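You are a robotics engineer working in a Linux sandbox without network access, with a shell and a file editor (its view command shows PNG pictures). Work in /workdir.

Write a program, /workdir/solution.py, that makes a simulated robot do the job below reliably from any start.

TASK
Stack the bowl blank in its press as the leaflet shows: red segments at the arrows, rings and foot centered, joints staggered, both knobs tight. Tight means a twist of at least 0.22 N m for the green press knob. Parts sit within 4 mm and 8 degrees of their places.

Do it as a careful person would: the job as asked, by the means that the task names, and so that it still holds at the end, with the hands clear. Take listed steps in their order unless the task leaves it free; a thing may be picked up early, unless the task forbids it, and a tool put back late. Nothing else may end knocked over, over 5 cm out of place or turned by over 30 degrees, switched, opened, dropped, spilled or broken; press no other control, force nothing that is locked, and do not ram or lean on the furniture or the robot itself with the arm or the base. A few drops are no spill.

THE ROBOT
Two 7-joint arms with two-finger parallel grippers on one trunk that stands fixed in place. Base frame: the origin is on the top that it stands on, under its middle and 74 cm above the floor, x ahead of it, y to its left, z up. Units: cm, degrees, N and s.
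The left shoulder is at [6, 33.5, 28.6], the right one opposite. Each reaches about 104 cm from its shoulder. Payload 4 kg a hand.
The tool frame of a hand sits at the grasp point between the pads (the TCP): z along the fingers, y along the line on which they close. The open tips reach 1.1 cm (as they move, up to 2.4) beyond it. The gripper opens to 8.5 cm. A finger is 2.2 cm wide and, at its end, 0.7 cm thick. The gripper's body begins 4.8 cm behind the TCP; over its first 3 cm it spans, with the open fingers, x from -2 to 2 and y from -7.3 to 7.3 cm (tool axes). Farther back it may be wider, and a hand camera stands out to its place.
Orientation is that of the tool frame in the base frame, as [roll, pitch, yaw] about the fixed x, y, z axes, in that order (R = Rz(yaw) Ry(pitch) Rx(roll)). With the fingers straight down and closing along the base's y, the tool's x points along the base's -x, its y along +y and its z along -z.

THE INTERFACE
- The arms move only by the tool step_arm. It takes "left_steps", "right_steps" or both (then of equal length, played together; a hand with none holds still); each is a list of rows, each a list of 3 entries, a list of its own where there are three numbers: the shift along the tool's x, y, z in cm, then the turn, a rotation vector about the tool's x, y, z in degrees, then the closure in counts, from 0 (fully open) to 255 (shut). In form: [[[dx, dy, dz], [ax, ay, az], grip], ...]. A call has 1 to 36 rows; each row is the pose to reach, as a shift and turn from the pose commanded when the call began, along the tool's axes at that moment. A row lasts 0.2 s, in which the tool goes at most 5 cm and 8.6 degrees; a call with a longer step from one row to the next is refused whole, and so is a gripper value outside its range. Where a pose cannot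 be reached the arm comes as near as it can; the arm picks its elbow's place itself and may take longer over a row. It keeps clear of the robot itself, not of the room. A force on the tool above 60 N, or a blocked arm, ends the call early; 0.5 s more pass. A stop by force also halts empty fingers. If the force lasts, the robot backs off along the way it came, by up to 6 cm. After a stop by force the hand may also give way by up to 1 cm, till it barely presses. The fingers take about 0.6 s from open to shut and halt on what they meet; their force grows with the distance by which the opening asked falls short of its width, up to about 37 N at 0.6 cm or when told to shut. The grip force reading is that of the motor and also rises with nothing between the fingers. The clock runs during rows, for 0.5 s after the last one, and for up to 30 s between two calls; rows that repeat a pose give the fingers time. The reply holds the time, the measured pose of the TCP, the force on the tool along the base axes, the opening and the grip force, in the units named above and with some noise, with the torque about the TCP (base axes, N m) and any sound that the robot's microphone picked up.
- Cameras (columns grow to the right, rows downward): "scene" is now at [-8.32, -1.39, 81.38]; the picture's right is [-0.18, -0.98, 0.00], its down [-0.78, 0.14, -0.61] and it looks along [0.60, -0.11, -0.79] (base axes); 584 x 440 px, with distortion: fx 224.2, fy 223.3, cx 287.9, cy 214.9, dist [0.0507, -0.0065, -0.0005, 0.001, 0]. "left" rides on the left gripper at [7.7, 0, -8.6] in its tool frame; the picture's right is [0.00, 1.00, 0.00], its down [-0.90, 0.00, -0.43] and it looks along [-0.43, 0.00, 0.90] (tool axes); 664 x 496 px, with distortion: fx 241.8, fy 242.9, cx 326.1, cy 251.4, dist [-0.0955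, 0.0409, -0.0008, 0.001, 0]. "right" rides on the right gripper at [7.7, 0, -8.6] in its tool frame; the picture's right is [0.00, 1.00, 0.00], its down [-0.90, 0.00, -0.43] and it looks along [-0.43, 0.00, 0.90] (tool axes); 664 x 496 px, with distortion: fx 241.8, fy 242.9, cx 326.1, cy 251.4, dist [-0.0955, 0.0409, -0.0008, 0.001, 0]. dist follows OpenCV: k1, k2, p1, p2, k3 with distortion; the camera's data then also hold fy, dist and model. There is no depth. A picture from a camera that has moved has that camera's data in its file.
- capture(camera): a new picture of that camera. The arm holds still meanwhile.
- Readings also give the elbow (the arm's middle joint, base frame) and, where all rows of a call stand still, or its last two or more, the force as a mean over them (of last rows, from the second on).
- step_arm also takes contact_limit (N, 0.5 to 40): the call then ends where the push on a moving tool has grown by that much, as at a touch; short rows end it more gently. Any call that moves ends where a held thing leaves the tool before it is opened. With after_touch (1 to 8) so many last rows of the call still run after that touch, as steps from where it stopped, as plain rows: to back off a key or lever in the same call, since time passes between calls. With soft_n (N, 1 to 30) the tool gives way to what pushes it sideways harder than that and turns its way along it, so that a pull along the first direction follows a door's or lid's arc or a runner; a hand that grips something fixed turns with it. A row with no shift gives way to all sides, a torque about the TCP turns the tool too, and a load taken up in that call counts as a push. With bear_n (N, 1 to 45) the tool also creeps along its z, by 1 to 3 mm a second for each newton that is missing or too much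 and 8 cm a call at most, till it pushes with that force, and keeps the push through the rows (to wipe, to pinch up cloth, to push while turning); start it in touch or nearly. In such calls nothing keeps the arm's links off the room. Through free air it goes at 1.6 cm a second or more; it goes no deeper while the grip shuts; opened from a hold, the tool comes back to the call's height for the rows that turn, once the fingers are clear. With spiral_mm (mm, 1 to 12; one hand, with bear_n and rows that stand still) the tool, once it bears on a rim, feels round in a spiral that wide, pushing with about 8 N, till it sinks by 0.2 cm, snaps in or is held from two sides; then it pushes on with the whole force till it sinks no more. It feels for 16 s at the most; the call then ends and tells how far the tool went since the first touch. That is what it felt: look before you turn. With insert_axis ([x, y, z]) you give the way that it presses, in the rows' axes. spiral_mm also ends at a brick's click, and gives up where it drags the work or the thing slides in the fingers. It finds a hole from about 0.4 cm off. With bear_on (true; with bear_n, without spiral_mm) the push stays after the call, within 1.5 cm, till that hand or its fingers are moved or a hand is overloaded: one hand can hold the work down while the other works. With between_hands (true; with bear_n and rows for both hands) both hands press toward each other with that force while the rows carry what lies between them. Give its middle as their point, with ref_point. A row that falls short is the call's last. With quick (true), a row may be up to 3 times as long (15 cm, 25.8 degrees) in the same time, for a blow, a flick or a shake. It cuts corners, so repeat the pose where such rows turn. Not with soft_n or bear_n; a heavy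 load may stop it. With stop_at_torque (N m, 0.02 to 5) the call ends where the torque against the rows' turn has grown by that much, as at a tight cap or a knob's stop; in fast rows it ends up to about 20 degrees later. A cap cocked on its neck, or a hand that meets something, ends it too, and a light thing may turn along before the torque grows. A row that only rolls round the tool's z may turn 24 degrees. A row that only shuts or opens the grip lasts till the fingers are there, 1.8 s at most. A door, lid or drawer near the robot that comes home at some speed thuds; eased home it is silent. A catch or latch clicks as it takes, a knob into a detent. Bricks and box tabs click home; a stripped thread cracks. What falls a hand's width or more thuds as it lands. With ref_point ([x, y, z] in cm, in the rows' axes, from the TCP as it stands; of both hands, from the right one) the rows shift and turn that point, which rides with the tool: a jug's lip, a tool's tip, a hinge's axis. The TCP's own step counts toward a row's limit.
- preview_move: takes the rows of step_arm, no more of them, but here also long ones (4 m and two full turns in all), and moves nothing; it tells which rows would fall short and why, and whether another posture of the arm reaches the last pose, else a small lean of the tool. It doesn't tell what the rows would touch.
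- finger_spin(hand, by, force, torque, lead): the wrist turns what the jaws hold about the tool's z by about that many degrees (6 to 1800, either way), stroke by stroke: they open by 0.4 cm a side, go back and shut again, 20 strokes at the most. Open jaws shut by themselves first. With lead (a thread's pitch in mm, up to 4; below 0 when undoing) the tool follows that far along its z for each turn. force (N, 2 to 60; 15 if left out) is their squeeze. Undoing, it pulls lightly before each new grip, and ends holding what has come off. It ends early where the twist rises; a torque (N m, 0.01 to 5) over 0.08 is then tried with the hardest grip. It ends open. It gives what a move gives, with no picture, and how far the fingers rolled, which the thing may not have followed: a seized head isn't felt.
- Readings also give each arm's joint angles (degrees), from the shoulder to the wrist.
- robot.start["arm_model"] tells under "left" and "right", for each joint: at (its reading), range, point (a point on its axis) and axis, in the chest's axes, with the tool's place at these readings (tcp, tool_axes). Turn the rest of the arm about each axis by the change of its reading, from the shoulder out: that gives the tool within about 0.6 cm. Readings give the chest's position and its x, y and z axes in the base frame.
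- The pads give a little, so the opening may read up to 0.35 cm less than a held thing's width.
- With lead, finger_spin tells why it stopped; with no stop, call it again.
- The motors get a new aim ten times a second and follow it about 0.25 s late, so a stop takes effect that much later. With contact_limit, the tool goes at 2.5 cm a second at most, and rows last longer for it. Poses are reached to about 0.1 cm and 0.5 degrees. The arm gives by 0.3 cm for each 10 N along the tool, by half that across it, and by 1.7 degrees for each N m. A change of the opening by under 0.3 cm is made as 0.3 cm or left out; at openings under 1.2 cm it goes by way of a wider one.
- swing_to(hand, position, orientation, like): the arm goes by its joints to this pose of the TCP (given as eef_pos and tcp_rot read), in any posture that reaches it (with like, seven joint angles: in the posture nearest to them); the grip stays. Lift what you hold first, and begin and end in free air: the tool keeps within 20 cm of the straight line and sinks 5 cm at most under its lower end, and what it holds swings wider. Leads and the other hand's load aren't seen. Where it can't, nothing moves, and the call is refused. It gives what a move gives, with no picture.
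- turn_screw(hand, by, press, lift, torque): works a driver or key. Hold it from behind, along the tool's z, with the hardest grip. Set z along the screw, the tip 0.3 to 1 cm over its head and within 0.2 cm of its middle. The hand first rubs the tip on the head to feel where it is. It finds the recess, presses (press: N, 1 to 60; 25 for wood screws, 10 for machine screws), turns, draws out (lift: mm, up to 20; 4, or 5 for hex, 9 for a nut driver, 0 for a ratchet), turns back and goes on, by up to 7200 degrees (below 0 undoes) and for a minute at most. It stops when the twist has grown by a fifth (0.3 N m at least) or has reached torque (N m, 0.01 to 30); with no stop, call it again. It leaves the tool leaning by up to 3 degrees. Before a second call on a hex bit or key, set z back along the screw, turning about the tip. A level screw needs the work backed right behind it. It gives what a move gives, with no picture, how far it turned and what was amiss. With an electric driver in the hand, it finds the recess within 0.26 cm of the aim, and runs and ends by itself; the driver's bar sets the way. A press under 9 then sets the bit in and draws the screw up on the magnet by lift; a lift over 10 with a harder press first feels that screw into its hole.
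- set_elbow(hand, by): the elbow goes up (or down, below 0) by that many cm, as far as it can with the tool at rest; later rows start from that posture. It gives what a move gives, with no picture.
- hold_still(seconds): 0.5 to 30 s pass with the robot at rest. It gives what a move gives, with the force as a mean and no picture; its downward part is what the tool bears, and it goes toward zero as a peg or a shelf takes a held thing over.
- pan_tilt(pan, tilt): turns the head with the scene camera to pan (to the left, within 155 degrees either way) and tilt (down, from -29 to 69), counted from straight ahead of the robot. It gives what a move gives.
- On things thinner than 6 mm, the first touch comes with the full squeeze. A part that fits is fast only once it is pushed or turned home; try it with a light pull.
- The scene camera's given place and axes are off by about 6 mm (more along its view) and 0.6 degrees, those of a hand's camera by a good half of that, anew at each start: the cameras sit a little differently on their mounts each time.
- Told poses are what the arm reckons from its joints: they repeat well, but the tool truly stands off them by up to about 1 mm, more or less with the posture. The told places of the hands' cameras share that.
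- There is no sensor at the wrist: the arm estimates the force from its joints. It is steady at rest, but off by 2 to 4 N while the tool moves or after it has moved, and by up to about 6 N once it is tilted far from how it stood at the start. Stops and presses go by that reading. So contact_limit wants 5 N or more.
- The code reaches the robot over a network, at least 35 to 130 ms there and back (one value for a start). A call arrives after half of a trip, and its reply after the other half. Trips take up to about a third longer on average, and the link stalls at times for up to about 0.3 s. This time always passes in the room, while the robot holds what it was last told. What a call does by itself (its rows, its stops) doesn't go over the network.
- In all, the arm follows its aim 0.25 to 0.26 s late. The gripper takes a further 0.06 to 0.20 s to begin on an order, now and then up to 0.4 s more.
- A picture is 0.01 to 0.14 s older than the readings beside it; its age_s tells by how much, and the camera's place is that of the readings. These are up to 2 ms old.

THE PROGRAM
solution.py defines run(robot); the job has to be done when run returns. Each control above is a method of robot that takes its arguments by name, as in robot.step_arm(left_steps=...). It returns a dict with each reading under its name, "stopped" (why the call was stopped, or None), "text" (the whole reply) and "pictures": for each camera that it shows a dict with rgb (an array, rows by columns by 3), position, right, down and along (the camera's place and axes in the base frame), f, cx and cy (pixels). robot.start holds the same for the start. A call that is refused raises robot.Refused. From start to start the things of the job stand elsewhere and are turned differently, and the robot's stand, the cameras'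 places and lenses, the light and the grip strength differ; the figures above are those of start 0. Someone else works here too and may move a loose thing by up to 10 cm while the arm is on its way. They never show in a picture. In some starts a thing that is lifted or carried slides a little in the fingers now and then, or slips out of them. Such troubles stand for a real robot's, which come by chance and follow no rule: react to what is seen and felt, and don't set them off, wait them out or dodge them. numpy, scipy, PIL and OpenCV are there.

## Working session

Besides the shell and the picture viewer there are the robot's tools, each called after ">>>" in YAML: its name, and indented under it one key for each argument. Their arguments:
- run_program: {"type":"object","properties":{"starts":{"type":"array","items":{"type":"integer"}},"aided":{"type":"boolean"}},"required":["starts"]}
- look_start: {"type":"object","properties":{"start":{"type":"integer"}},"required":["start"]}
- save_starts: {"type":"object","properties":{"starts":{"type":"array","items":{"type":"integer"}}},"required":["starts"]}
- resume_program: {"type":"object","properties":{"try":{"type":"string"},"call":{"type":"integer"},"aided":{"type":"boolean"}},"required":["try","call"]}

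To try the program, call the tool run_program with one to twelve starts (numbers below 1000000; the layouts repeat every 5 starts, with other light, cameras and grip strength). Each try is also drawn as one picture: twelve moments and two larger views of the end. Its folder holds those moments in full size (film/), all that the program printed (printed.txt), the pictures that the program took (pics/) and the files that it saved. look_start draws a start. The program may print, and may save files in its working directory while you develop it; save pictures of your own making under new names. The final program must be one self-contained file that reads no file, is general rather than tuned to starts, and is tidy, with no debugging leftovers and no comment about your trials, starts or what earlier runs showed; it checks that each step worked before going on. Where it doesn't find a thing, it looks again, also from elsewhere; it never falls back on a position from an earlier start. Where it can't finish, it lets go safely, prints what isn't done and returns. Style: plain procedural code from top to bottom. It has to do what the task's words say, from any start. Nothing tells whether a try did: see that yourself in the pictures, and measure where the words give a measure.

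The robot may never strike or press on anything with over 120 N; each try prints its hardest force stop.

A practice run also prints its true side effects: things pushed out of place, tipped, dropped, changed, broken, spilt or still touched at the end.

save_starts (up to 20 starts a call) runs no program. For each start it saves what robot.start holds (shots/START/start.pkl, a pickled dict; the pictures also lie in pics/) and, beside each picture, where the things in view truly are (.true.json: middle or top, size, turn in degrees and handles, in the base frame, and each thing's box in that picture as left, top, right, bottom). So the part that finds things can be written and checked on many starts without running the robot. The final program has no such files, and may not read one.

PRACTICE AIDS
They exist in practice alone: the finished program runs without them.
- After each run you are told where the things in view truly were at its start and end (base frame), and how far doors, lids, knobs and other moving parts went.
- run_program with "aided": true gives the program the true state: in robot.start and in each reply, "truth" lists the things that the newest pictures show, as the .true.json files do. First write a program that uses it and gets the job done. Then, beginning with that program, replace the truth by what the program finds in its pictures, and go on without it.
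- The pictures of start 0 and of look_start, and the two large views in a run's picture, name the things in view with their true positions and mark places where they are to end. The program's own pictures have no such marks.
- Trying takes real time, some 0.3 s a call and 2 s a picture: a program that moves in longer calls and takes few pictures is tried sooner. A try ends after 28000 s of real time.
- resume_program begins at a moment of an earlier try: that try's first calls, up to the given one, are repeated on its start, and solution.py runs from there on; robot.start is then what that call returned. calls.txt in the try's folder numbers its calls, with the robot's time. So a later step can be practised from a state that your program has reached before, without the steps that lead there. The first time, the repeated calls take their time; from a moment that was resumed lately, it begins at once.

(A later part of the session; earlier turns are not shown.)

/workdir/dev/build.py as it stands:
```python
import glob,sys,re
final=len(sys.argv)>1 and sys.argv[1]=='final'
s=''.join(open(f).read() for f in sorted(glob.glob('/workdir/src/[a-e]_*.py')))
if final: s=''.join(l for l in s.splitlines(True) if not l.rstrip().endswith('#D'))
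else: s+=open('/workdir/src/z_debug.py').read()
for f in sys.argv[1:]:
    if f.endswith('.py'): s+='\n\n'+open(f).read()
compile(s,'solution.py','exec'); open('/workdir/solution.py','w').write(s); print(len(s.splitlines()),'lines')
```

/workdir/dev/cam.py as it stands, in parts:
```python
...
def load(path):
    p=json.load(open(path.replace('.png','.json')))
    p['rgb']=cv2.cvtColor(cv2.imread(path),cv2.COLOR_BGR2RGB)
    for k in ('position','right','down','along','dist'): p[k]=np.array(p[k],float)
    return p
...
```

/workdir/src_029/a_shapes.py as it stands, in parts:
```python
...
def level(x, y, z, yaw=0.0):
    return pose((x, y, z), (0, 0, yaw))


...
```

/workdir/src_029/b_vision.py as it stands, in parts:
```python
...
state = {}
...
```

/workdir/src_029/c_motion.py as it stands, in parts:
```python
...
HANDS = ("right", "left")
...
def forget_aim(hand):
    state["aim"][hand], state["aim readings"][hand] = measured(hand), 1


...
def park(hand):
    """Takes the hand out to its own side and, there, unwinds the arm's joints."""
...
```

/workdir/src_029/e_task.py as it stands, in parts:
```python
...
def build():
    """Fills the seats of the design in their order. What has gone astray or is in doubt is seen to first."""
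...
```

```bash
cd /workdir && sed -n 330,620p src/e_task.py; cat src/z_debug.py
```

```text
    angles = np.linspace(0, angle, int(np.ceil(abs(angle) / step)) + 1)[1:]
    lead = THREAD_MM / 3600 * (angle > 0)
    return follow(hand, [state["aim"][hand] @ pose((0, 0, lead * a), (0, 0, a)) for a in angles], touching=True, **options)


def take_knob(hand, knob):
    """Grips the knob by two pairs of lobes, with the wrist wound back for a stroke."""
    width = KNOB_GRIP["width"]
    if state["opening"][hand] < width + 1.4:
        set_opening(hand, width + 1.4)
    along = bearing(hand, state["aim"][hand])
    wanted = along + WOUND_BACK + wrapped(yaw_of(knob) - along - WOUND_BACK, 60)
    twist(hand, wrapped(heading(state["aim"][hand]) - along) - (wanted - along), 14)
    lift_elbow(hand, 4)
    if not move(hand, level(*knob[:3, 3], wanted) @ KNOB_GRIP["tool"], 0.5, contact_limit=12):
        return False
    set_opening(hand, width - 0.8)
    return abs(reading(hand, "width") - width) < 0.35


def knob_in_hand(hand):
    return level(*(state["aim"][hand] @ inverse(KNOB_GRIP["tool"]))[:3, 3], heading(state["aim"][hand]))


def run_down(hand, seat):
    """Screws a started knob down until it touches the bar, or is about to."""
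    resisted = False
    for _ in range(8):
        set_opening(hand, KNOB_GRIP["width"] + 1.4)
        knob, height = knob_on_rod(hand, seat)
        strokes = round(height / (THREAD_MM / 10) * 360 / STROKE)
        if strokes < 1 or resisted and height < 0.2:
            return
        for _ in range(min(strokes, 8)):
            resisted = not (take_knob(hand, knob) and twist(hand, STROKE, 14, stop_at_torque=0.55))
            if resisted:
                break
            knob = knob_in_hand(hand)
    if height > 0.4:
        raise RuntimeError("a knob does not run down its rod")


def torque_after(hand, angle):
    twist(hand, angle, 3)
    return reading(hand, "ft_torque")[2]


def wind_up(hand, knob, idle):
    """Turns a gripped knob on in short steps, by one stroke at most. Gives how far it went if it ended tight, else None.

    The torque reading errs anew with each step, so several are averaged. A knob that stands
    fast also shows in jaws that are pried open, or in a press that begins to turn along.
    """
    felt, turned_by, width, press = [], 0, reading(hand, "width"), state["press"]
    while turned_by < STROKE - 6:
        lately = np.mean(felt[-4:]) if len(felt) > 2 else TWIST
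        step = 6 if lately < 0.2 else 2 if felt and felt[-1] > 0.5 else 3
        felt.append(torque_after(hand, step) - idle)
        turned_by += step
        if lately > 0.25 and len(felt) % 5 == 0:
            refit_press(look(hand), [("knob", knob)])
        lag = wrapped(heading(measured(hand)) - heading(state["aim"][hand]))  #D
        log("   twist %.0f T %.2f lag %.2f w %.2f" % (turned_by, felt[-1], lag, reading(hand, "width") - width), "STOP" if state["readings"]["stopped"] else "")  #D
        if (any(np.mean(felt[-count:]) > TWIST + 0.5 / np.sqrt(count) for count in range(1, len(felt) + 1))
                or lately > TWIST and reading(hand, "width") > width + 0.11
                or wrapped(yaw_of(press) - yaw_of(state["press"])) > 2):
            return turned_by
    return None


def tighten(hand, seat):
    """Gives a knob one more stroke. Gives how far it went if it ended tight, else None."""
    make_room(hand)
    state["opening"][hand] = KNOB_GRIP["width"] + 1.4
    above = shifted(state["press"] @ seat @ KNOB_GRIP["tool"], (0, 0, 4.5))
    if not reach(hand, pointing(above[:3, 3], bearing(hand, above) + WOUND_BACK)):
        raise RuntimeError("a knob could not be reached")
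    knob, _ = knob_on_rod(hand, seat)
    idles = [torque_after(hand, 3) for _ in range(6)]
    log("idle", np.array(idles))  #D
    turned_by = wind_up(hand, knob, np.mean(idles)) if take_knob(hand, knob) else None
    log("tighten", turned_by)  #D
    forget_aim(hand)
    let_go(hand, 1.5)
    return turned_by


def clamp():
    """Tightens the knobs in turn, so that the bar stays level, until each has been found tight twice in a row."""
    strokes = []
    for hand, seat in state["knobs"][::-1] * 7:
        strokes.append(tighten(hand, seat))
        if len(strokes) >= 4 and None not in strokes[-4:] and max(strokes[-2:]) < 45:
            return
    raise RuntimeError("the knobs did not come tight")


# ---------------------------------------------------------------- building the stack

def hover_height(kind, seat):
    if kind in ("bar", "knob"):
        return ROD_TOP + 0.7 - seat[2, 3]
    return 2.8 if kind == "segment" else 1.0


def line_up(hand, seat):
    """Looks at the held part and the press, and goes to just above the seat. Gives the seat as seen, or None."""
    kind = state["held"][hand]["kind"]
    for _ in range(4):
        view, seen = sight_held(hand)
        press = refit_press(view, [(kind, held_pose(hand, view["tool"]))])
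        if not seen or press is None or not holding(hand):
            return None
        hover = shifted(tool_for(hand, press @ seat), (0, 0, hover_height(kind, seat)))
        if apart(hover, state["aim"][hand]) < 0.45 and np.linalg.norm(difference(hover, state["aim"][hand])[3:]) < 2:
            return press @ seat
        over = raised(hover, max(hover[2, 3], state["aim"][hand][2, 3]))
        poses = between(state["aim"][hand], over) + between(over, hover, stride=3)
        if max(discomfort(hand, arm) for arm in rehearse(hand, posture_now(hand), poses)) >= RULED_OUT:
            log("NOTE line up out of reach")  #D
            return None
        follow(hand, poses)
    return None


def deliver(hand, seat):
    """Carries the held part to its seat and puts it in. Tells whether it is in; if not, the hand ends empty."""
    kind = state["held"][hand]["kind"]
    put = {"segment": put_segment, "bar": put_bar, "knob": put_knob}.get(kind, put_flat)
    goal = tool_for(hand, state["press"] @ seat)
    if reach(hand, shifted(goal, (0, 0, hover_height(kind, seat) + 3)), goal):
        for offset in [(0, 0), (-0.1, 0), (0.1, 0), (0, 0.1), (0, -0.1)]:
            place = line_up(hand, seat)
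            if place is None:
                break
            if put(hand, place @ pose((*offset, 0))) and holding(hand):
                return True
            log("NOTE put failed", kind, offset)  #D
            move(hand, shifted(state["aim"][hand], (0, 0, hover_height(kind, seat) - gap_above(hand, place))), 1)
    set_down(hand, state["held"][hand]["origin"])
    return False


def exposed():
    """What can still be put right in the stack: the segments until a ring covers them, the rest until a knob is on."""
    if any(kind == "knob" for kind, _ in state["stack"]):
        return []
    return [(kind, seat) for kind, seat in state["stack"] if kind != "segment"] or state["stack"]


def verdicts(view):
    """For each exposed part: 1 if the view shows it in its seat, -1 if not, 0 if too little of it is in sight."""
    refit_press(view)
    result = []
    for kind, seat in exposed():
        wanted = state["press"] @ seat
        others = [thing for thing in surroundings() if apart(thing[1], wanted) > 0.1]
        telling = len(visible_edges(view, kind, wanted, others)) > 0.15 * len(SHAPES[kind]["edges"])
        place, share = fit(kind, wanted, [view], np.array([0.5, 0.5, 0.15, 2, 2, 5]), others)
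        error = np.abs(difference(place, wanted))
        sits = share > 0.65 and np.hypot(*error[:2]) < 0.3 and error[2] < 0.4 and np.linalg.norm(error[3:]) < 5
        log("   sits", kind, show(seat), telling, sits, "%.2f" % share, error)  #D
        result.append(telling * (1 if sits else -1))
    return np.array(result, int)


def review():
    """Looks at the stack from all round, and strikes off what isn't in its seat, with all that rests on it."""
    things = exposed()
    votes = sum(verdicts(view) for views in views_over([state["press"][:3, 3]] if things else []) for view in views)
    upset = [seat for (_, seat), vote in zip(things, votes + np.zeros(len(things))) if vote < 0]
    log("NOTE review", votes)  #D
    for kind, seat in things:
        if any(other is seat or other[2, 3] < seat[2, 3] - 1 for other in upset):
            state["stack"] = [thing for thing in state["stack"] if thing[1] is not seat]
            lost_at(kind, state["press"] @ seat)
    state["in doubt"] = bool(upset)


def bring(job):
    """Carries out a job that ends at a seat in the press. Tells whether all went well."""
    hand, kind, seat = job["hand"], job["part"]["kind"], inverse(state["press"]) @ job["goal"]
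    if not (pick(job) and deliver(hand, seat)):
        return False
    if kind == "knob":
        del state["held"][hand]
        run_down(hand, seat)
        state["knobs"].append((hand, seat))
    let_go(hand)
    state["stack"].append((kind, seat))
    if kind != "knob":
        seen = verdicts(look(hand))
        state["in doubt"] = seen[-1] < 1 or seen.min() < 0
    log("NOTE in doubt" if state["in doubt"] else "placed", kind)  #D
    checkpoint()  #D
    if np.abs(reading(hand, "joint angles")[[2, 4]]).max() > 70:
        park(hand)
    return not state["in doubt"]


def build():
    """Fills the seats of the design in their order. What has gone astray or is in doubt is seen to first."""
    setbacks = 0
    while steps := vacant():
        kind, wood, _ = steps[0]
        if setbacks > 24:
            raise RuntimeError(f"a {kind} could not be brought to its place")
        if not any(part["astray"] for part in state["loose"]):
            survey(kind)
        astray = [part for part in state["loose"] if part["astray"]]
        if astray:
            clear_the_way(astray)
            setbacks += 1
        elif state["in doubt"]:
            review()
        else:
            parts = of_wood(wood) if wood else loose(kind)
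            goals = [state["press"] @ seat @ SHAPES[kind]["alike"] for *sort, seat in steps if sort == [kind, wood]]
            job = plan(kind, [part for part in parts if len(misses(part)) < 2], goals, GRIPS[kind])
            if job is None:
                clear_the_way(parts)
            setbacks += job is None or not bring(job)


# ---------------------------------------------------------------- the job

def design(arrows):
    """The kind, wood and seat of each part, in the order of the leaflet."""
    woods = {"red": arrows, "dark": arrows + 60, "pale": np.r_[arrows + 30, arrows + 90]}
    steps = [("segment", wood, level(0, 0, 0, angle) @ pose((GROOVE_RADIUS, 0, BOARD_TOP)))
             for wood, angles in woods.items() for angle in angles]
    steps += [("large ring", None, level(0, 0, 4.3, 15)), ("small ring", None, level(0, 0, 6.1)),
              ("foot", None, level(0, 0, 7.9)), ("bar", None, level(0, 0, 10.7))]
    return steps + [("knob", None, level(x, 0, 13.0)) for x in (-ROD_X, ROD_X)]


def begin(robot):
    state.clear()
    state.update({"robot": robot, "readings": dict(robot.start), "chest": pose(robot.start["chest position"]),
                  "views": [], "loose": [], "stack": [], "knobs": [], "spots": [], "misses": [], "parked": set(),
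                  "in doubt": False})
    state["chest"][:3, :3] = np.transpose(robot.start["chest axes"])
    for name in ("held", "aim", "aim readings", "arm", "shoulder", "camera on tool", "mount", "tint", "opening", "last seen"):
        state[name] = {}
    for hand in HANDS:
        forget_aim(hand)
        picture = robot.start["pictures"][hand]
        state["arm"][hand] = {name: np.array(value, float) for name, value in robot.start["arm_model"][hand].items()}
        state["shoulder"][hand] = mapped(state["chest"], state["arm"][hand]["point"][1])
        state["camera on tool"][hand] = inverse(measured(hand)) @ make_view(hand, picture, WIDE)["told"]
        state["mount"][hand], state["tint"][hand], state["opening"][hand] = np.eye(4), np.zeros(3), WIDE
        state["views"].append(make_view(hand, picture, WIDE))


def take_stock():
    """Measures the press and the cameras, reads the arrows, and notes the parts that are in view."""
    first_views = state["views"]
    state["press"] = find_press()
    for hand in ("left", "right"):
        calibrate_hand(hand)
    state["design"] = design(arrow_angles(state["views"][-4:]))
    state["views"] = first_views + state["views"][-8:]
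    take_in(state["views"][::-1])
    checkpoint()  #D


def run(robot):
    begin(robot)
    try:
        take_stock()
        build()
        clamp()
        print("The blank is stacked and both knobs are tight.")
    except (RuntimeError, robot.Refused) as trouble:
        print(f"Not finished: {trouble}.")
        for hand in set(HANDS) - state["parked"]:
            if hand in state["held"]:
                set_down(hand, state["held"][hand]["origin"])
            else:
                let_go(hand, 1.4)
    for hand in HANDS:
        park(hand)


np.set_printoptions(suppress=True, precision=2, linewidth=250)
def log(*a):
    with open("log.txt", "a") as f: print("[%s %.0fs]" % (state.get("calls", 0), state["readings"].get("time", 0)), *a, file=f)
    if str(a[0])[:4] in ("PLAC", "NOTE"): print(*a)
def show(T): return None if T is None else '(%.2f %.2f %.2f | yaw %.1f lean %.1f)' % (*T[:3, 3], yaw_of(T), lean_of(T))
def extra(reply):
    return " | ".join(l for l in reply["text"].split("\n") if l and not l.startswith(("time", "left_", "right_", "chest", "head")) and "joints allow" not in l)
def checkpoint():
    import pickle
    pickle.dump({k: v for k, v in state.items() if k not in ("robot", "views", "readings")}, open("state_%03d.pkl" % state["calls"], "wb"))
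def keep_view(view):
    import pickle
    with open("views.pkl", "ab") as f: pickle.dump(dict({k: v for k, v in view.items() if k != "image"}, call=state["calls"], mount=state["mount"][view["hand"]], tint=state["tint"][view["hand"]], press=state.get("press"), stack=list(state["stack"]), held={h: dict(v) for h, v in state["held"].items()}, loose=[(p["kind"], p["pose"]) for p in state["loose"]]), f)
```

```bash
cd /workdir && ls runs | tail -30; ls runs/024_start0 | head -50; cat dev/resume.py dev/inject.py dev/inj2.py; grep -n "NOTE" runs/024_start0/log.txt | tail -30
```

```text
017_start9
018_start0
019_start18
019_start19
019_start20
019_start21
019_start22
019_start23
020_start14
021_start24
021_start26
021_start27
021_start28
021_start29
022_start0
022_start1
022_start2
023_start1
023_start14
023_start24
023_start4
024_start0
024_start1
024_start2
024_start3
025_start24
026_start24
027_start24
028_start24
029_start24
calls.txt
film
film.png
log.txt
pics
printed.txt
solution.py
state_025.pkl
state_054.pkl
state_1378.pkl
state_1475.pkl
state_1558.pkl
state_165.pkl
state_454.pkl
state_473.pkl
state_490.pkl
state_509.pkl
state_528.pkl
state_550.pkl
state_568.pkl
state_593.pkl
state_645.pkl
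state_679.pkl
state_827.pkl
state_842.pkl
state_857.pkl
views.pkl
"""python3 dev/resume.py runs/DIR CALL [extra.py] : builds a solution.py that goes on from a checkpoint"""
import sys,base64,subprocess
d,n=sys.argv[1],int(sys.argv[2])
b=base64.b64encode(open(f'{d}/state_{n:03d}.pkl','rb').read()).decode()
body=open(sys.argv[3]).read() if len(sys.argv)>3 else 'def go_on():\n    build()\n    clamp()\n'
open('/tmp/res.py','w').write(f'''{body}
def run(robot):
    import pickle, base64
    state.update(pickle.loads(base64.b64decode("{b}")))
    state.update(robot=robot, views=[], readings={{}})
    call("hold_still", seconds=0.5)
    go_on()
''')
subprocess.run(['python3','dev/build.py','/tmp/res.py'])
# practice only: lets go of some parts on the way, to exercise the recovery
import random
_follow, _travel = follow, travel
def travel(hand, goal, beyond=None):
    if "plan" not in state:
        rng = random.SystemRandom()
        state["plan"] = sorted(rng.sample(range(12), NSEG) + rng.sample(range(12, 18), NOTHER))
        print("NOTE plan", state["plan"])
    if hand in state["held"] and len(state["stack"]) in state["plan"] and np.linalg.norm(goal[:2, 3] - state["press"][:2, 3]) < 14:
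        state["plan"].remove(len(state["stack"]))
        way = easiest_route(hand, posture_now(hand), state["aim"][hand], goal, goal if beyond is None else beyond)
        poses = way["poses"]
        n = random.SystemRandom().randint(4, min(len(poses), 32))
        rows = rows_for(hand, (poses + [poses[-1]] * 2)[:n + 2])
        for r in rows[hand + "_steps"][n:]: r[2] = max(0, r[2] - 40)
        call("step_arm", **rows)
        forget_aim(hand)
        set_opening(hand, state["opening"][hand])
        kind = state["held"][hand]["kind"]
        truth = call("capture", camera="scene").get("truth") or []
        truth = truth.get("things", truth) if isinstance(truth, dict) else truth
        key = {"large ring": "large", "small ring": "small"}.get(kind, kind)
        log("NOTE INJECT", kind, n, len(poses), show(held_pose(hand, measured(hand))), [np.round(t["centre"], 1).tolist() for t in truth if key in t["name"] and t["centre"][2] not in ((2.0, 3.2) if kind == "segment" else ())])
        state["readings"]["stopped"] = "slip"
        return False
    return _travel(hand, goal, beyond)
NSEG, NOTHER = 0, 4
def go_on():
    state.pop("plan", None)
    try:
        build()
    except RuntimeError as e: print("FAILED", e)
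    for hand in HANDS: park(hand)
1838:[1045 2152s] NOTE move aside bar (71.67 26.74 2.83 | yaw 42.6 lean 90.1) 1 [(0, 0, -1)] False
1844:[1046 2152s] NOTE move aside bar (71.67 26.74 2.83 | yaw 42.6 lean 90.1) 1 [(0, 0.77, -0.64)] True
1852:[1051 2169s] NOTE set down bar (72.41 28.77 2.28 | yaw -168.3 lean 50.3)
1918:[1113 2318s] NOTE rummaged bar (74.16 27.70 2.67 | yaw 11.1 lean 90.0) [74.37 26.62  2.67] 0.91 True
1920:[1113 2318s] NOTE no route left
1922:[1115 2351s] NOTE swing left [-11.3  21.2   6.9  73.9  -2.5  84.8   3.1] 
1923:[1115 2351s] NOTE move aside bar (74.16 27.70 2.67 | yaw 11.1 lean 90.0) 1 [(0, 0, -1)] False
1926:[1116 2351s] NOTE move aside bar (74.16 27.70 2.67 | yaw 11.1 lean 90.0) 1 [(0, 0.77, -0.64)] True
1934:[1121 2362s] NOTE set down bar (72.41 28.77 2.28 | yaw -168.3 lean 50.3)
2001:[1185 2482s] NOTE rummaged bar (72.76 27.41 2.68 | yaw 11.4 lean 89.8) [72.98 26.33  2.68] 0.90 True
2003:[1185 2482s] NOTE no route left
2005:[1187 2504s] NOTE swing left [-11.1  21.3   7.2  73.8  -2.6  85.    3.2] 
2006:[1187 2504s] NOTE move aside bar (72.76 27.41 2.68 | yaw 11.4 lean 89.8) 1 [(0, 0, -1)] False
2009:[1188 2504s] NOTE move aside bar (72.76 27.41 2.68 | yaw 11.4 lean 89.8) 1 [(0, 0.77, -0.64)] True
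2017:[1193 2516s] NOTE set down bar (72.41 28.77 2.28 | yaw -168.3 lean 50.3)
2087:[1260 2630s] NOTE rummaged bar (72.57 27.61 2.67 | yaw 11.4 lean 89.9) [72.79 26.53  2.67] 0.91 True
2089:[1260 2630s] NOTE no route left
2091:[1262 2650s] NOTE swing left [-11.   21.3   7.1  74.   -2.4  84.9   2.7] 
2092:[1262 2650s] NOTE move aside bar (72.57 27.61 2.67 | yaw 11.4 lean 89.9) 1 [(0, 0, -1)] False
2095:[1263 2650s] NOTE move aside bar (72.57 27.61 2.67 | yaw 11.4 lean 89.9) 1 [(0, 0.77, -0.64)] True
2103:[1268 2660s] NOTE set down bar (72.41 28.77 2.28 | yaw -168.3 lean 50.3)
2167:[1329 2767s] NOTE rummaged bar (72.65 27.50 2.75 | yaw 10.8 lean 89.8) [72.86 26.42  2.76] 0.92 True
2169:[1329 2767s] NOTE no route left
2171:[1331 2787s] NOTE swing left [-11.   21.2   7.3  74.1  -2.5  84.7   2.9] 
2172:[1331 2787s] NOTE move aside bar (72.65 27.50 2.75 | yaw 10.8 lean 89.8) 1 [(0, 0, -1)] False
2175:[1332 2787s] NOTE move aside bar (72.65 27.50 2.75 | yaw 10.8 lean 89.8) 1 [(0, 0.77, -0.64)] True
2183:[1337 2798s] NOTE set down bar (72.41 28.77 2.28 | yaw -168.3 lean 50.3)
2186:[1338 2803s] NOTE travel short left cost 2.0 stopped in row 5 (left hand): the held thing left the tool; the commanded pose is now the measured one
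2187:[1338 2803s] NOTE LOST bar (71.41 29.11 10.10 | yaw 11.6 lean 159.7)
2239:[1362 2836s] NOTE review [4 6 6]
```

```bash
cd /workdir && sed -n 1800,1862p runs/024_start0/log.txt | cut -c1-230; sed -n 1040,1052p runs/024_start0/calls.txt | cut -c1-200
```

```text
[1012 2058s]   move l [ 13.19 -13.73  22.  ] h-81 err [ 0.03 -0.05  0.    0.    0.    0.21] F [-1.7 -3.9 -2.2] w 3.44 j [ 65.  16. -20. 109.  11.  35. -10.] el 69.02  
[1013 2058s] look left 3.4
[1014 2059s]   move l [  7.26 -14.63  22.  ] h-81 err [ 0.02 -0.06  0.02  0.03 -0.19  0.08] F [-2.3 -1.8 -1.3] w 3.44 j [ 76.  17. -18. 109.  16.  36. -23.] el 68.9  
[1015 2059s] look left 3.4
[1016 2059s]   travel left cost 0.3 turn 90 False 0 13 [  99.   29.    8.   88.   17.   68. -108.] 
[1017 2062s]   move l [ 13.19 -13.73  22.  ] h9 err [ 0.05 -0.06 -0.01  0.12 -0.18 -0.05] F [-0.1 -2.5 -2.2] w 3.44 j [ 109.   30.   23.   88.   10.   66. -101.] el 64.89  
[1018 2062s] look left 3.4
[1019 2064s]   move l [ 14.1  -19.66  22.  ] h9 err [ 0.06  0.01 -0.07  0.14  0.32 -0.02] F [-0.7 -1.1 -0.7] w 3.44 j [105.  37.  23.  75.   6.  72. -96.] el 61.79  
[1020 2064s] look left 3.4
[1021 2064s]   preview left hand would fall short: row 4 (row 4: the arm would meet the robot's body; short by 0.0 cm and 27.0 degrees; another posture of the arm reaches the last pose)
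[1022 2064s]   preview left hand would fall short: row 4 (row 4: the arm would meet the robot's body; short by 0.0 cm and 33.0 degrees; another posture of the arm reaches the last pose)
[1023 2064s]   travel left cost 0.8 turn -180 False 0 24 [ 48.  33. -33.  87.  -3.  66.  96.] 
[1024 2071s]   move l [ 13.19 -13.73  22.  ] h-171 err [ 0.07 -0.02 -0.02 -0.   -0.    0.11] F [-0.9 -1.5 -2.9] w 3.44 j [ 38.  40. -54.  87.  12.  67.  83.] el 61.11  
[1025 2071s] look left 3.4
[1026 2072s]   move l [12.29 -7.8  22.  ] h-171 err [-0.01  0.05  0.04  0.02 -0.1   0.21] F [-3.  -2.2 -2.1] w 3.44 j [ 30.  34. -58.  98.   9.  62.  85.] el 63.81  
[1027 2072s] look left 3.4
[1028 2072s]   travel left cost 1.2 turn 162 True 0 41 [  5.  20.  -5. 104.   3.  37.  -1.] 
[1029 2107s]   move l [50.71 21.09 22.  ] h-9 err [ 0.02 -0.03 -0.08  0.03  0.2   0.2 ] F [-1.3 -1.7 -2.3] w 3.44 j [11. 26. -6. 90.  3. 64. -8.] el 66.51  
[1030 2109s]   move l [56.2  25.22 22.  ] h-9 err [-0.02  0.02 -0.04  0.11  0.08  0.14] F [-2.3 -2.1 -1.6] w 3.44 j [  4.  20.  -5. 104.   3.  37.  -2.] el 68.21  
[1031 2109s] look left 3.4
[1032 2110s]   move l [55.22 19.3  22.  ] h-9 err [-0.   -0.06  0.    0.09 -0.02  0.14] F [-0.4 -1.8 -0.4] w 3.44 j [ 14.  20.  -4. 103.   7.  38. -13.] el 68.21  
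[1033 2110s] look left 3.4
[1034 2110s]   travel left cost 0.7 turn 120 False 0 17 [  34.   42.   32.   69.   -3.   83. -118.] 
[1035 2114s]   move l [56.2  25.22 22.  ] h111 err [ 0.05 -0.02 -0.04  0.15  0.16 -0.26] F [ 0.1 -0.9 -3.2] w 3.44 j [  35.   42.   34.   69.   -4.   84. -116.] el 59.4  
[1036 2114s] look left 3.4
[1037 2116s]   move l [61.82 27.33 22.  ] h111 err [-0.02 -0.08  0.01  0.15  0.16 -0.16] F [-0.7 -2.7 -0.1] w 3.44 j [  28.   49.   33.   55.   -6.   90. -113.] el 55.91  
[1038 2116s] look left 3.4
[1039 2116s]   preview left hand would fall short: row 5, 6 (row 5: joint 6, 7 at its end (1 is at the shoulder); short by 0.2 cm and 11.0 degrees; another posture of the arm reaches the last pose)
[1039 2116s]   travel left cost 0.9 turn -240 True 0 37 [-17.  45. -35.  67.   6.  84. 117.] 
[1040 2125s]   move l [56.2  25.22 22.  ] h-129 err [ 0.02 -0.04  0.08 -0.11 -0.03  0.03] F [-2.  -2.6 -2.7] w 3.44 j [-15.  41. -34.  71.  10.  79. 114.] el 60.6  
[1041 2127s]   move l [56.2  25.22 22.  ] h-129 err [ 0.04  0.01 -0.14  0.04  0.21 -0.07] F [-2.8 -2.4 -2.1] w 3.44 j [-17.  45. -35.  67.   6.  84. 117.] el 58.61  
[1042 2127s] look left 3.4
[1043 2128s]   move l [51.56 29.03 22.  ] h-129 err [ 0.04  0.03 -0.04  0.   -0.   -0.1 ] F [-1.3 -2.6 -2.6] w 3.44 j [-25.  39. -37.  78.   5.  80. 121.] el 61.41  
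[1044 2128s] look left 3.4
[1044 2128s]    any pose bar (71.67 26.74 2.83 | yaw 42.6 lean 90.1) [72.42 25.93  2.82] 0.88 4 False
[1044 2128s] NOTE rummaged bar (71.67 26.74 2.83 | yaw 42.6 lean 90.1) [72.42 25.93  2.82] 0.88 True
[1044 2128s]   travel left cost 0.5 turn 144 True 0 27 [-17.  22.  -3.  74.   1.  85.  -0.] 
[1045 2152s]   move l [50.97 45.54 34.  ] h15 err [ 0.03 -0.03 -0.09 -0.17 -0.15  0.4 ] F [-1.3 -3.  -3.2] w 3.44 j [-17.  22.  -2.  74.   0.  85.  -0.] el 67.8  
[1045 2152s] NOTE move aside bar (71.67 26.74 2.83 | yaw 42.6 lean 90.1) 1 [(0, 0, -1)] False
[1045 2152s]   try bar (71.67 26.74 2.83 | yaw 42.6 lean 90.1) (72.75 27.11 2.28 | yaw 11.7 lean 50.3) left 43 cost 0.1 1.9 further 5.6
[1045 2152s]   try bar (71.67 26.74 2.83 | yaw 42.6 lean 90.1) (72.75 27.11 2.28 | yaw 11.7 lean 50.3) left 103 cost 0.1 1.9 further 4.7
[1045 2152s]   try bar (71.67 26.74 2.83 | yaw 42.6 lean 90.1) (72.75 27.11 2.28 | yaw 11.7 lean 50.3) left 163 cost 0.1 1.9 further 6.9
[1045 2152s]   try bar (71.67 26.74 2.83 | yaw 42.6 lean 90.1) (72.41 28.77 2.28 | yaw -168.3 lean 50.3) left 58 cost 0.1 1.9 further 2.7
[1046 2152s] PLAN bar (71.67 26.74 2.83 | yaw 42.6 lean 90.1) (72.41 28.77 2.28 | yaw -168.3 lean 50.3) left 58 1.3 cost 0.1 1.9 further 2.7 4
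[1046 2152s] NOTE move aside bar (71.67 26.74 2.83 | yaw 42.6 lean 90.1) 1 [(0, 0.77, -0.64)] True
[1046 2152s]   travel left cost 1.1 turn 28 True 0 21 [ 39.  58.  29.  85.  28.  27. -92.] 
[1047 2164s]   move l [71.27 24.87  9.98] h43 err [-0.03 -0.06 -0.05  0.09 -0.21 -0.08] F [-1.3 -1.3 -0.5] w 3.44 j [ 39.  53.  28.  84.  28.  32. -89.] el 53.9  
[1048 2164s] look left 3.4
[1048 2164s] pick bar (71.72 26.69 2.83 | yaw 42.5 lean 90.3) 1.00 moved [ 0.05 -0.05  0.01]
[1049 2164s]   move l [71.32 24.81  8.68] h43 err [-0.01  0.02 -0.05 -0.23 -0.16 -0.15] F [ 0.1 -2.5 -0.7] w 3.44 j [ 39.  54.  28.  85.  28.  31. -89.] el 53.08  
[1050 2168s]   move l [71.32 24.81  4.68] h43 err [-0.    0.03  0.08 -0.23 -0.16 -0.15] F [-0.8 -1.9 -1.4] w 3.44 j [ 39.  58.  30.  85.  27.  27. -92.] el 50.39 {'contact_limit': 10} 
[1051 2169s]   move l [71.32 24.82  4.69] h43 err [ 0.01  0.    0.07 -0.2  -0.14 -0.03] F [-1.2 -2.8 -2.4] w 2.2 j [ 39.  58.  30.  85.  27.  27. -92.] el 50.39  
[1051 2169s] NOTE set down bar (72.41 28.77 2.28 | yaw -168.3 lean 50.3)
[1051 2169s]   travel left cost 1.8 turn -31 True 27 28 [-10.  55.  -1. 110.  43. -41. -64.] [ 8 12 12 13 15 17 18 18 18 18 18 18 18 18 18 18 18 17 17 16 15 14 14 13 12 12 11  9]
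[1052 2177s]   move l [70.82 28.79 10.99] h12 err [-0.03 -0.01  0.02 -0.13 -0.07  0.26] F [-3.1 -3.1 -1.2] w 2.2 j [-39.  58. -48. 110.  -3. -19.   1.] el 51.19  
[1053 2180s]   elbow left 6.7 [-20.  47. -15. 110.  44. -28. -62.] meant [-13.  46.  -6. 111.  48. -33. -70.] 
[1054 2181s]   move l [70.82 28.79  8.92] h12 err [-0.06  0.03  0.   -0.06 -0.02  0.3 ] F [-2.8 -1.2 -0.1] w 2.2 j [-18.  50. -14. 110.  42. -31. -59.] el 55.91  
[1055 2186s]   move l [70.79 28.81  2.92] h12 err [ 0.07  0.01  1.66  0.03 -0.22  0.1 ] F [-2.8 -2.5  0. ] w 2.2 j [-16.  55. -11. 110.  39. -36. -56.] el 52.61 {'contact_limit': 6} stopped in row 22 (left hand): the force on the 
[1056 2187s]   move l [70.86 28.82  4.58] h12 err [ 0.    0.02 -0.01  0.    0.   -0.5 ] F [-1.5 -3.7 -0.1] w 3.44 j [-17.  56. -11. 109.  40. -36. -56.] el 52.49  
[1057 2189s]   move l [70.86 28.82  9.58] h12 err [-0.04  0.   -0.07  0.07  0.45 -0.4 ] F [-2.6 -1.7  1.4] w 3.44 j [-19.  49. -15. 110.  43. -30. -60.] el 56.31  
[1058 2189s]   travel left cost 21.3 turn -16 False 3 12 [  16.   37.   23.   75.  161.  -51. -166.] 
[1059 2192s]   move l [70.84 28.82 20.  ] h12 err [-0.01 -0.09 -0.04 -0.03  0.17 -0.15] F [-2.5 -3.7  1.4] w 3.44 j [-29.  39. -30. 107.  60. -14. -78.] el 61.61  
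[1060 2194s]   elbow left 1.5 [-22.  36. -19. 108.  66. -20. -88.] meant [-15.  35.  -8. 108.  69. -25. -94.] 
1040 2125.4 s step_arm
1041 2126.9 s step_arm
1042 2127.0 s capture
1043 2128.0 s step_arm
1044 2128.0 s capture
1045 2151.6 s step_arm
1046 2158.2 s preview_move
1047 2163.7 s step_arm
1048 2163.7 s capture
1049 2164.5 s step_arm
1050 2167.5 s step_arm
1051 2168.6 s step_arm
1052 2177.1 s step_arm
```

```bash
cd /workdir && cat > /tmp/bar_test.py <<'EOF'
def go_on():
    state.update(loose=[], held={}, parked={"right"}, misses=[])
    state["in doubt"] = False
    state["last seen"]["bar"] = [level(72, 26, 0.9)]
    for hand in HANDS:
        forget_aim(hand)
    state["opening"]["left"] = 3.44
    try:
        build()
    except RuntimeError as e: print("FAILED", e)
    for hand in HANDS: park(hand)
EOF
python3 dev/resume.py runs/024_start0 857 /tmp/bar_test.py; python3 - <<'EOF'
import pickle
s=pickle.load(open('/workdir/runs/024_start0/state_857.pkl','rb'))
print([k for k,_ in s['stack']], s['parked'], s['opening'])
EOF
```

```text
1875 lines
['segment', 'segment', 'segment', 'segment', 'segment', 'segment', 'segment', 'segment', 'segment', 'segment', 'segment', 'segment', 'large ring', 'small ring', 'foot'] {'right'} {'right': 3.2, 'left': 5.2}
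```

>>> resume_program:
  try: "024_start0"
  call: 1044
  aided: true

```text
start 0: the program ran to its end; ended at 2610 s after 264 calls; force stops 0; side effects: none; picture: runs/030_start0/film.png
truly, at the start (base frame, cm): bowl press middle [41.1, 3.7, 7.1], turned 48.0 degrees; red segment middle [23.1, -25.6, 2.0], turned 135.0 degrees; pale segment middle [23.0, -35.0, 2.0], turned -42.0 degrees; dark segment middle [18.4, -20.9, 2.0], turned 139.0 degrees; pale segment middle [37.2, -20.8, 2.0], turned 138.0 degrees; red segment middle [27.9, -11.5, 2.0], turned 136.0 degrees; pale segment middle [27.8, -20.9, 2.0], turned -47.0 degrees; dark segment middle [27.7, -30.3, 2.0], turned 131.0 degrees; pale segment middle [13.6, -25.7, 2.0], turned -49.0 degrees; red segment middle [32.5, -25.5, 2.0], turned -47.0 degrees; pale segment middle [23.1, -16.2, 2.0], turned -44.0 degrees; dark segment middle [32.5, -16.1, 2.0], turned 138.0 degrees; pale segment middle [18.3, -30.3, 2.0], turned -41.0 degrees; large glued ring middle [67.0, 13.2, 1.8], turned 42.0 degrees; small glued ring middle [56.3, 25.3, 1.8], turned 52.0 degrees; bowl foot middle [20.2, -6.7, 2.3], turned 45.0 degrees
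truly, at the end (base frame, cm): bowl press middle [41.1, 3.8, 7.1], turned 48.0 degrees; red segment middle [34.8, 1.8, 3.2], turned -162.0 degrees; pale segment middle [45.5, 8.7, 3.2], turned 48.0 degrees; dark segment middle [47.3, 5.8, 3.2], turned 18.0 degrees; pale segment middle [36.6, -1.1, 3.2], turned -132.0 degrees; pale segment middle [34.6, 5.1, 3.2], turned 168.0 degrees; dark segment middle [36.1, 8.2, 3.2], turned 138.0 degrees; pale segment middle [39.0, 10.1, 3.2], turned 108.0 degrees; red segment middle [45.9, -0.7, 3.2], turned -41.0 degrees; pale segment middle [47.4, 2.3, 3.2], turned -12.0 degrees; dark segment middle [39.6, -2.7, 3.2], turned -102.0 degrees; pale segment middle [43.0, -2.5, 3.2], turned -72.0 degrees; large glued ring middle [41.2, 3.6, 5.2], turned 93.0 degrees; small glued ring middle [41.1, 3.7, 7.0], turned 48.0 degrees; bowl foot middle [41.1, 3.7, 9.3], turned 30.0 degrees; press bar middle [41.0, 3.8, 11.8], turned -132.0 degrees
NOTE rummaged bar (72.69 27.59 2.80 | yaw 42.5 lean 90.2) [73.43 26.77  2.8 ] 0.90 True
NOTE no route left
NOTE swing left [-10.1  21.3   8.5  73.9  -3.   85.    3.1] 
NOTE move aside bar (72.69 27.59 2.80 | yaw 42.5 lean 90.2) 1 [(0, 0, -1)] False
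NOTE move aside bar (72.69 27.59 2.80 | yaw 42.5 lean 90.2) 1 [(0, 0.77, -0.64)] True
NOTE set down bar (72.41 28.77 2.28 | yaw -168.3 lean 50.3)
NOTE slid bar 1.00 [-0.1   0.03  0.22] [ 0.03  0.35 -0.04]
NOTE slid knob 0.96 [ 0.05  0.02 -0.27] [-0.13  2.16 -0.  ]
NOTE put failed knob (0, 0)
NOTE put failed knob (-0.1, 0)
```

```bash
cd /workdir && n=$(grep -n "NOTE slid knob" runs/030_start0/log.txt | head -1 | cut -d: -f1); sed -n "$((n-8)),$((n+50))p" runs/030_start0/log.txt | cut -c1-210
```

```text
[1029 2446s]   move l [ 13.2  -13.69   3.69] h-15 err [ 0.02 -0.02 -0.09  0.02  0.08  0.17] F [-0.4 -1.1 -1.9] w 3.8 j [ 88.  42.  11. 101. -12.  38. -56.] el 59.5  
[1029 2446s]   travel left cost 1.2 turn 63 False 11 27 [ 40.  32.  22.  94. -14.  57. -62.] [ 6  9  9  9  9  9  9  9  9  9  9  9  9 13 17 20 20 22 22 22 22 22 21 21 21 21 21]
[1030 2451s]   move l [ 13.2  -13.69   8.8 ] h48 err [-0.01 -0.   -0.05  0.07  0.07 -0.1 ] F [-0.9  0.  -1.3] w 3.8 j [ 100.   39.   30.  100.  -25.   48. -107.] el 60.9  
[1031 2452s]   elbow left 1.1 [  95.   38.   22.   99.  -18.   46. -113.] meant [  89.   37.   12.   99.  -10.   45. -120.] 
[1032 2456s]   move l [48.72 12.17 20.6 ] h48 err [-0.03  0.05 -0.05  0.15 -0.13  0.2 ] F [-0.8 -1.1 -2.1] w 3.8 j [ 45.  29.  29.  90. -15.  64. -61.] el 65.17  
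[1033 2456s] look left 3.8
[1033 2456s] slide? 0.79 0.86
[1033 2456s] slide? 0.79 0.96
[1033 2456s] NOTE slid knob 0.96 [ 0.05  0.02 -0.27] [-0.13  2.16 -0.  ]
[1033 2456s] held knob (48.82 12.32 18.02 | yaw 48.2 lean 2.2) 0.96 change [ 0.16 -0.03  0.27] [-0.13 -2.16  0.  ]
[1033 2456s] press (41.05 3.54 -0.04 | yaw 48.1 lean 0.1) 0.94
[1034 2458s]   move l [48.68 12.09 17.28] h48 err [ 0.    0.01 -0.   -0.13  0.11  0.08] F [-1.5 -0.6 -0.7] w 3.8 j [ 43.  32.  28.  92. -19.  61. -57.] el 64.12  
[1035 2458s] look left 3.8
[1035 2458s] held knob (48.73 12.12 14.74 | yaw 48.3 lean 0.4) 0.92 change [ 0. -0. -0.] [-0.04  0.06  0.11]
[1035 2458s] press (41.06 3.53 -0.03 | yaw 48.1 lean 0.1) 0.96
[1036 2459s]   move l [48.71 12.07 16.94] h48 err [-0.08 -0.07  0.01 -0.23  0.05  0.23] F [ 0.5 -1.2 -1.3] w 3.8 j [ 43.  32.  28.  93. -19.  61. -57.] el 64.0  
[1037 2461s]   move l [48.71 12.07 15.84] h48 err [-0.07 -0.02  0.97 -0.23  0.05  0.23] F [-1.  -2.1 -2.1] w 3.8 j [ 43.  32.  28.  93. -19.  61. -56.] el 64.0 {'contact_limit': 6} stopped in row 7 (left hand):
[1037 2461s] knob touch 0.17
[1037 2461s] NOTE put failed knob (0, 0)
[1038 2462s]   move l [48.64 12.05 17.29] h48 err [ 0.1  -0.01 -0.01 -0.   -0.    0.  ] F [-1.6 -2.7 -4.1] w 3.8 j [ 43.  32.  28.  92. -19.  61. -57.] el 64.1  
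[1039 2462s] look left 3.8
[1039 2462s] held knob (48.79 12.06 14.74 | yaw 48.3 lean 0.4) 0.93 change [-0. -0. -0.] [-0.05  0.04  0.03]
[1039 2462s] press (41.06 3.54 -0.02 | yaw 48.1 lean 0.1) 0.97
[1040 2462s]   move l [48.64 12.   16.94] h48 err [-0.07  0.08 -0.06  0.21 -0.   -0.26] F [-0.4 -1.4 -3.5] w 3.8 j [ 43.  32.  28.  93. -19.  61. -57.] el 64.0  
[1041 2464s]   move l [48.64 12.   15.84] h48 err [-0.03  0.07  0.96  0.21 -0.   -0.26] F [-1.  -0.8 -1.4] w 3.8 j [ 43.  32.  28.  93. -19.  61. -57.] el 64.0 {'contact_limit': 6} stopped in row 5 (left hand):
[1041 2464s] knob touch 0.16
[1041 2464s] NOTE put failed knob (-0.1, 0)
[1042 2465s]   move l [48.61 12.07 17.3 ] h48 err [ 0.03 -0.01  0.02  0.01 -0.14  0.  ] F [-1.3 -1.3 -2.7] w 3.8 j [ 43.  32.  28.  92. -18.  61. -57.] el 64.1  
[1043 2465s] look left 3.8
[1043 2465s] held knob (48.70 12.10 14.78 | yaw 47.9 lean 0.1) 0.93 change [-0. -0.  0.] [-0.04  0.02  0.05]
[1043 2465s] press (41.07 3.55 -0.02 | yaw 48.1 lean 0.1) 0.93
[1044 2466s]   move l [48.78 12.18 16.94] h48 err [-0.06 -0.03  0.02  0.14 -0.09 -0.24] F [-0.2 -3.3 -1.6] w 3.8 j [ 43.  32.  28.  92. -19.  61. -57.] el 64.0  
[1045 2468s]   move l [48.78 12.18 15.84] h48 err [-0.03  0.01  0.49  0.41  0.06 -0.25] F [-3.  -0.3 -0.6] w 3.76 j [ 43.  33.  28.  93. -19.  60. -56.] el 63.79 {'contact_limit': 6} stopped in row 9 (left hand
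[1045 2468s] knob touch -0.31
[1046 2473s]   move l [48.86 12.27 16.33] h-112 err [-0.13 -0.07 -0.06 -0.64 -0.29  0.  ] F [-4.4 -1.8  4. ] w 3.76 j [ 18.  31. -14.  93.  11.  56.  76.] el 64.6 {'bear_n': 5} 
[1047 2474s]   move l [48.73 12.2  16.57] h-112 err [ 0.    0.   -0.29  0.   -0.    0.  ] F [-3.6 -2.4  0.5] w 3.76 j [ 18.  32. -14.  93.  11.  56.  76.] el 64.6  
[1047 2474s] knob pull 0.01
[1048 2475s]   move l [48.73 12.2  16.27] h-112 err [ 0.  0.  0.  0. -0.  0.] F [-4.9 -1.9  4.3] w 3.76 j [ 18.  32. -14.  93.  11.  56.  76.] el 64.6  
[1049 2476s]   move l [48.73 12.2  16.27] h-112 err [ 0.    0.    0.    0.09 -0.04  0.1 ] F [-1.1 -1.9 -1.8] w 5.12 j [ 18.  31. -14.  93.  11.  56.  76.] el 64.6  
[1050 2476s] look left 5.1
[1050 2476s] press (41.03 3.58 -0.03 | yaw 48.2 lean 0.1) 1.00
[1050 2476s] knob seen (11.53 0.02 13.69 | yaw 19.4 lean 0.2) 0.93
[1051 2480s]   move l [48.73 12.2  16.27] h68 err [ 0.12  0.01 -0.33  0.24  0.33  0.4 ] F [-1.1 -1.3 -3.5] w 5.12 j [ 49.  34.  34.  94. -19.  58. -77.] el 63.39  
[1052 2481s]   move l [48.7  12.19 16.49] h68 err [ 0.16 -0.05 -0.36  0.41 -0.06  0.2 ] F [-1.3  0.  -3.8] w 5.12 j [ 48.  34.  34.  94. -20.  59. -76.] el 63.5 {'contact_limit': 12} 
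[1053 2482s]   move l [48.78 12.16 16.31] h68 err [-0.01  0.05 -0.15  0.3   0.47  0.1 ] F [-3.2 -1.6 -1.8] w 3.76 j [ 47.  34.  34.  94. -20.  60. -76.] el 63.39  
[1054 2485s]   move l [48.78 12.16 16.25] h-92 err [-0.02 -0.   -0.14 -0.12 -0.27 -0.2 ] F [-7.9 -2.  -0.7] w 3.76 j [20. 31. -9. 93.  6. 56. 62.] el 64.6 {'stop_at_torque': 0.55} 
[1055 2487s]   move l [48.78 12.16 16.25] h-92 err [-0.03 -0.01 -0.14 -0.12 -0.27 -0.2 ] F [-2.9 -1.3 -2.5] w 5.24 j [20. 31. -9. 93.  6. 56. 62.] el 64.6  
[1056 2489s]   move l [48.78 12.16 16.25] h28 err [ 0.03  0.03 -0.18  0.1   0.3   0.3 ] F [-0.9 -2.5 -3.1] w 5.24 j [ 41.  32.  23.  94. -14.  58. -41.] el 64.1  
[1057 2490s]   move l [48.78 12.17 16.25] h28 err [ 0.04  0.04 -0.17  0.4   0.32  0.  ] F [-0.7 -1.6 -2.4] w 5.24 j [ 41.  32.  23.  94. -14.  58. -41.] el 64.1 {'contact_limit': 12} 
[1058 2492s]   move l [48.79 12.19 16.2 ] h28 err [ 0.02  0.04 -0.1  -0.23  0.29  0.  ] F [-1.1 -2.7 -2.7] w 3.76 j [ 40.  32.  23.  94. -14.  58. -41.] el 64.19  
[1059 2494s]   move l [48.79 12.19 16.14] h-132 err [-0.09 -0.01 -0.1  -0.06 -0.17 -0.1 ] F [-3.4 -2.2 -1.1] w 3.76 j [ 15.  32. -17.  93.  11.  56.  97.] el 64.29 {'stop_at_torque': 0.55} 
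[1060 2496s]   move l [48.79 12.19 16.14] h-132 err [ 0.06  0.05 -0.09 -0.01  0.32 -0.1 ] F [-2.8 -3.2 -2.3] w 5.24 j [ 14.  33. -17.  92.  11.  57.  97.] el 64.1  
[1061 2499s]   move l [48.79 12.19 16.14] h48 err [ 0.07  0.   -0.1  -0.28  0.03  0.3 ] F [-0.5 -1.6 -2.1] w 5.24 j [ 45.  33.  31.  94. -19.  58. -57.] el 63.72  
[1062 2500s]   move l [48.79 12.19 16.14] h48 err [ 0.09  0.01 -0.08 -0.15  0.13  0.1 ] F [-0.5 -1.5 -2.1] w 5.24 j [ 45.  33.  31.  94. -19.  58. -56.] el 63.7 {'contact_limit': 12} 
[1063 2501s]   move l [48.81 12.19 16.12] h48 err [-0.01  0.09 -0.04 -0.12  0.24  0.08] F [-0.8 -0.7  0.8] w 3.76 j [ 45.  33.  31.  94. -19.  58. -56.] el 63.7  
[1064 2504s]   move l [48.81 12.19 16.07] h-112 err [-0.08 -0.02 -0.06 -0.   -0.13 -0.32] F [-4.1 -4.   1.8] w 3.76 j [ 19.  31. -10.  93.   6.  56.  81.] el 64.6 {'stop_at_torque': 0.55} 
[1065 2505s]   move l [48.81 12.19 16.07] h-112 err [ 0.05  0.07 -0.14  0.1   0.37  0.08] F [ 1.8 -0.5 -0.9] w 5.24 j [ 19.  32. -10.  93.   6.  56.  81.] el 64.4  
[1066 2509s]   move l [48.81 12.19 16.07] h68 err [-0.    0.08 -0.12 -0.22  0.4   0.07] F [-2.1 -2.7 -2.3] w 5.24 j [ 49.  34.  37.  94. -24.  60. -72.] el 63.07  
[1067 2509s]   move l [48.81 12.19 16.07] h68 err [-0.    0.08 -0.14 -0.26  0.43  0.07] F [-1.3 -3.  -3.4] w 5.24 j [ 49.  34.  37.  94. -24.  60. -72.] el 63.09 {'contact_limit': 12} 
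```

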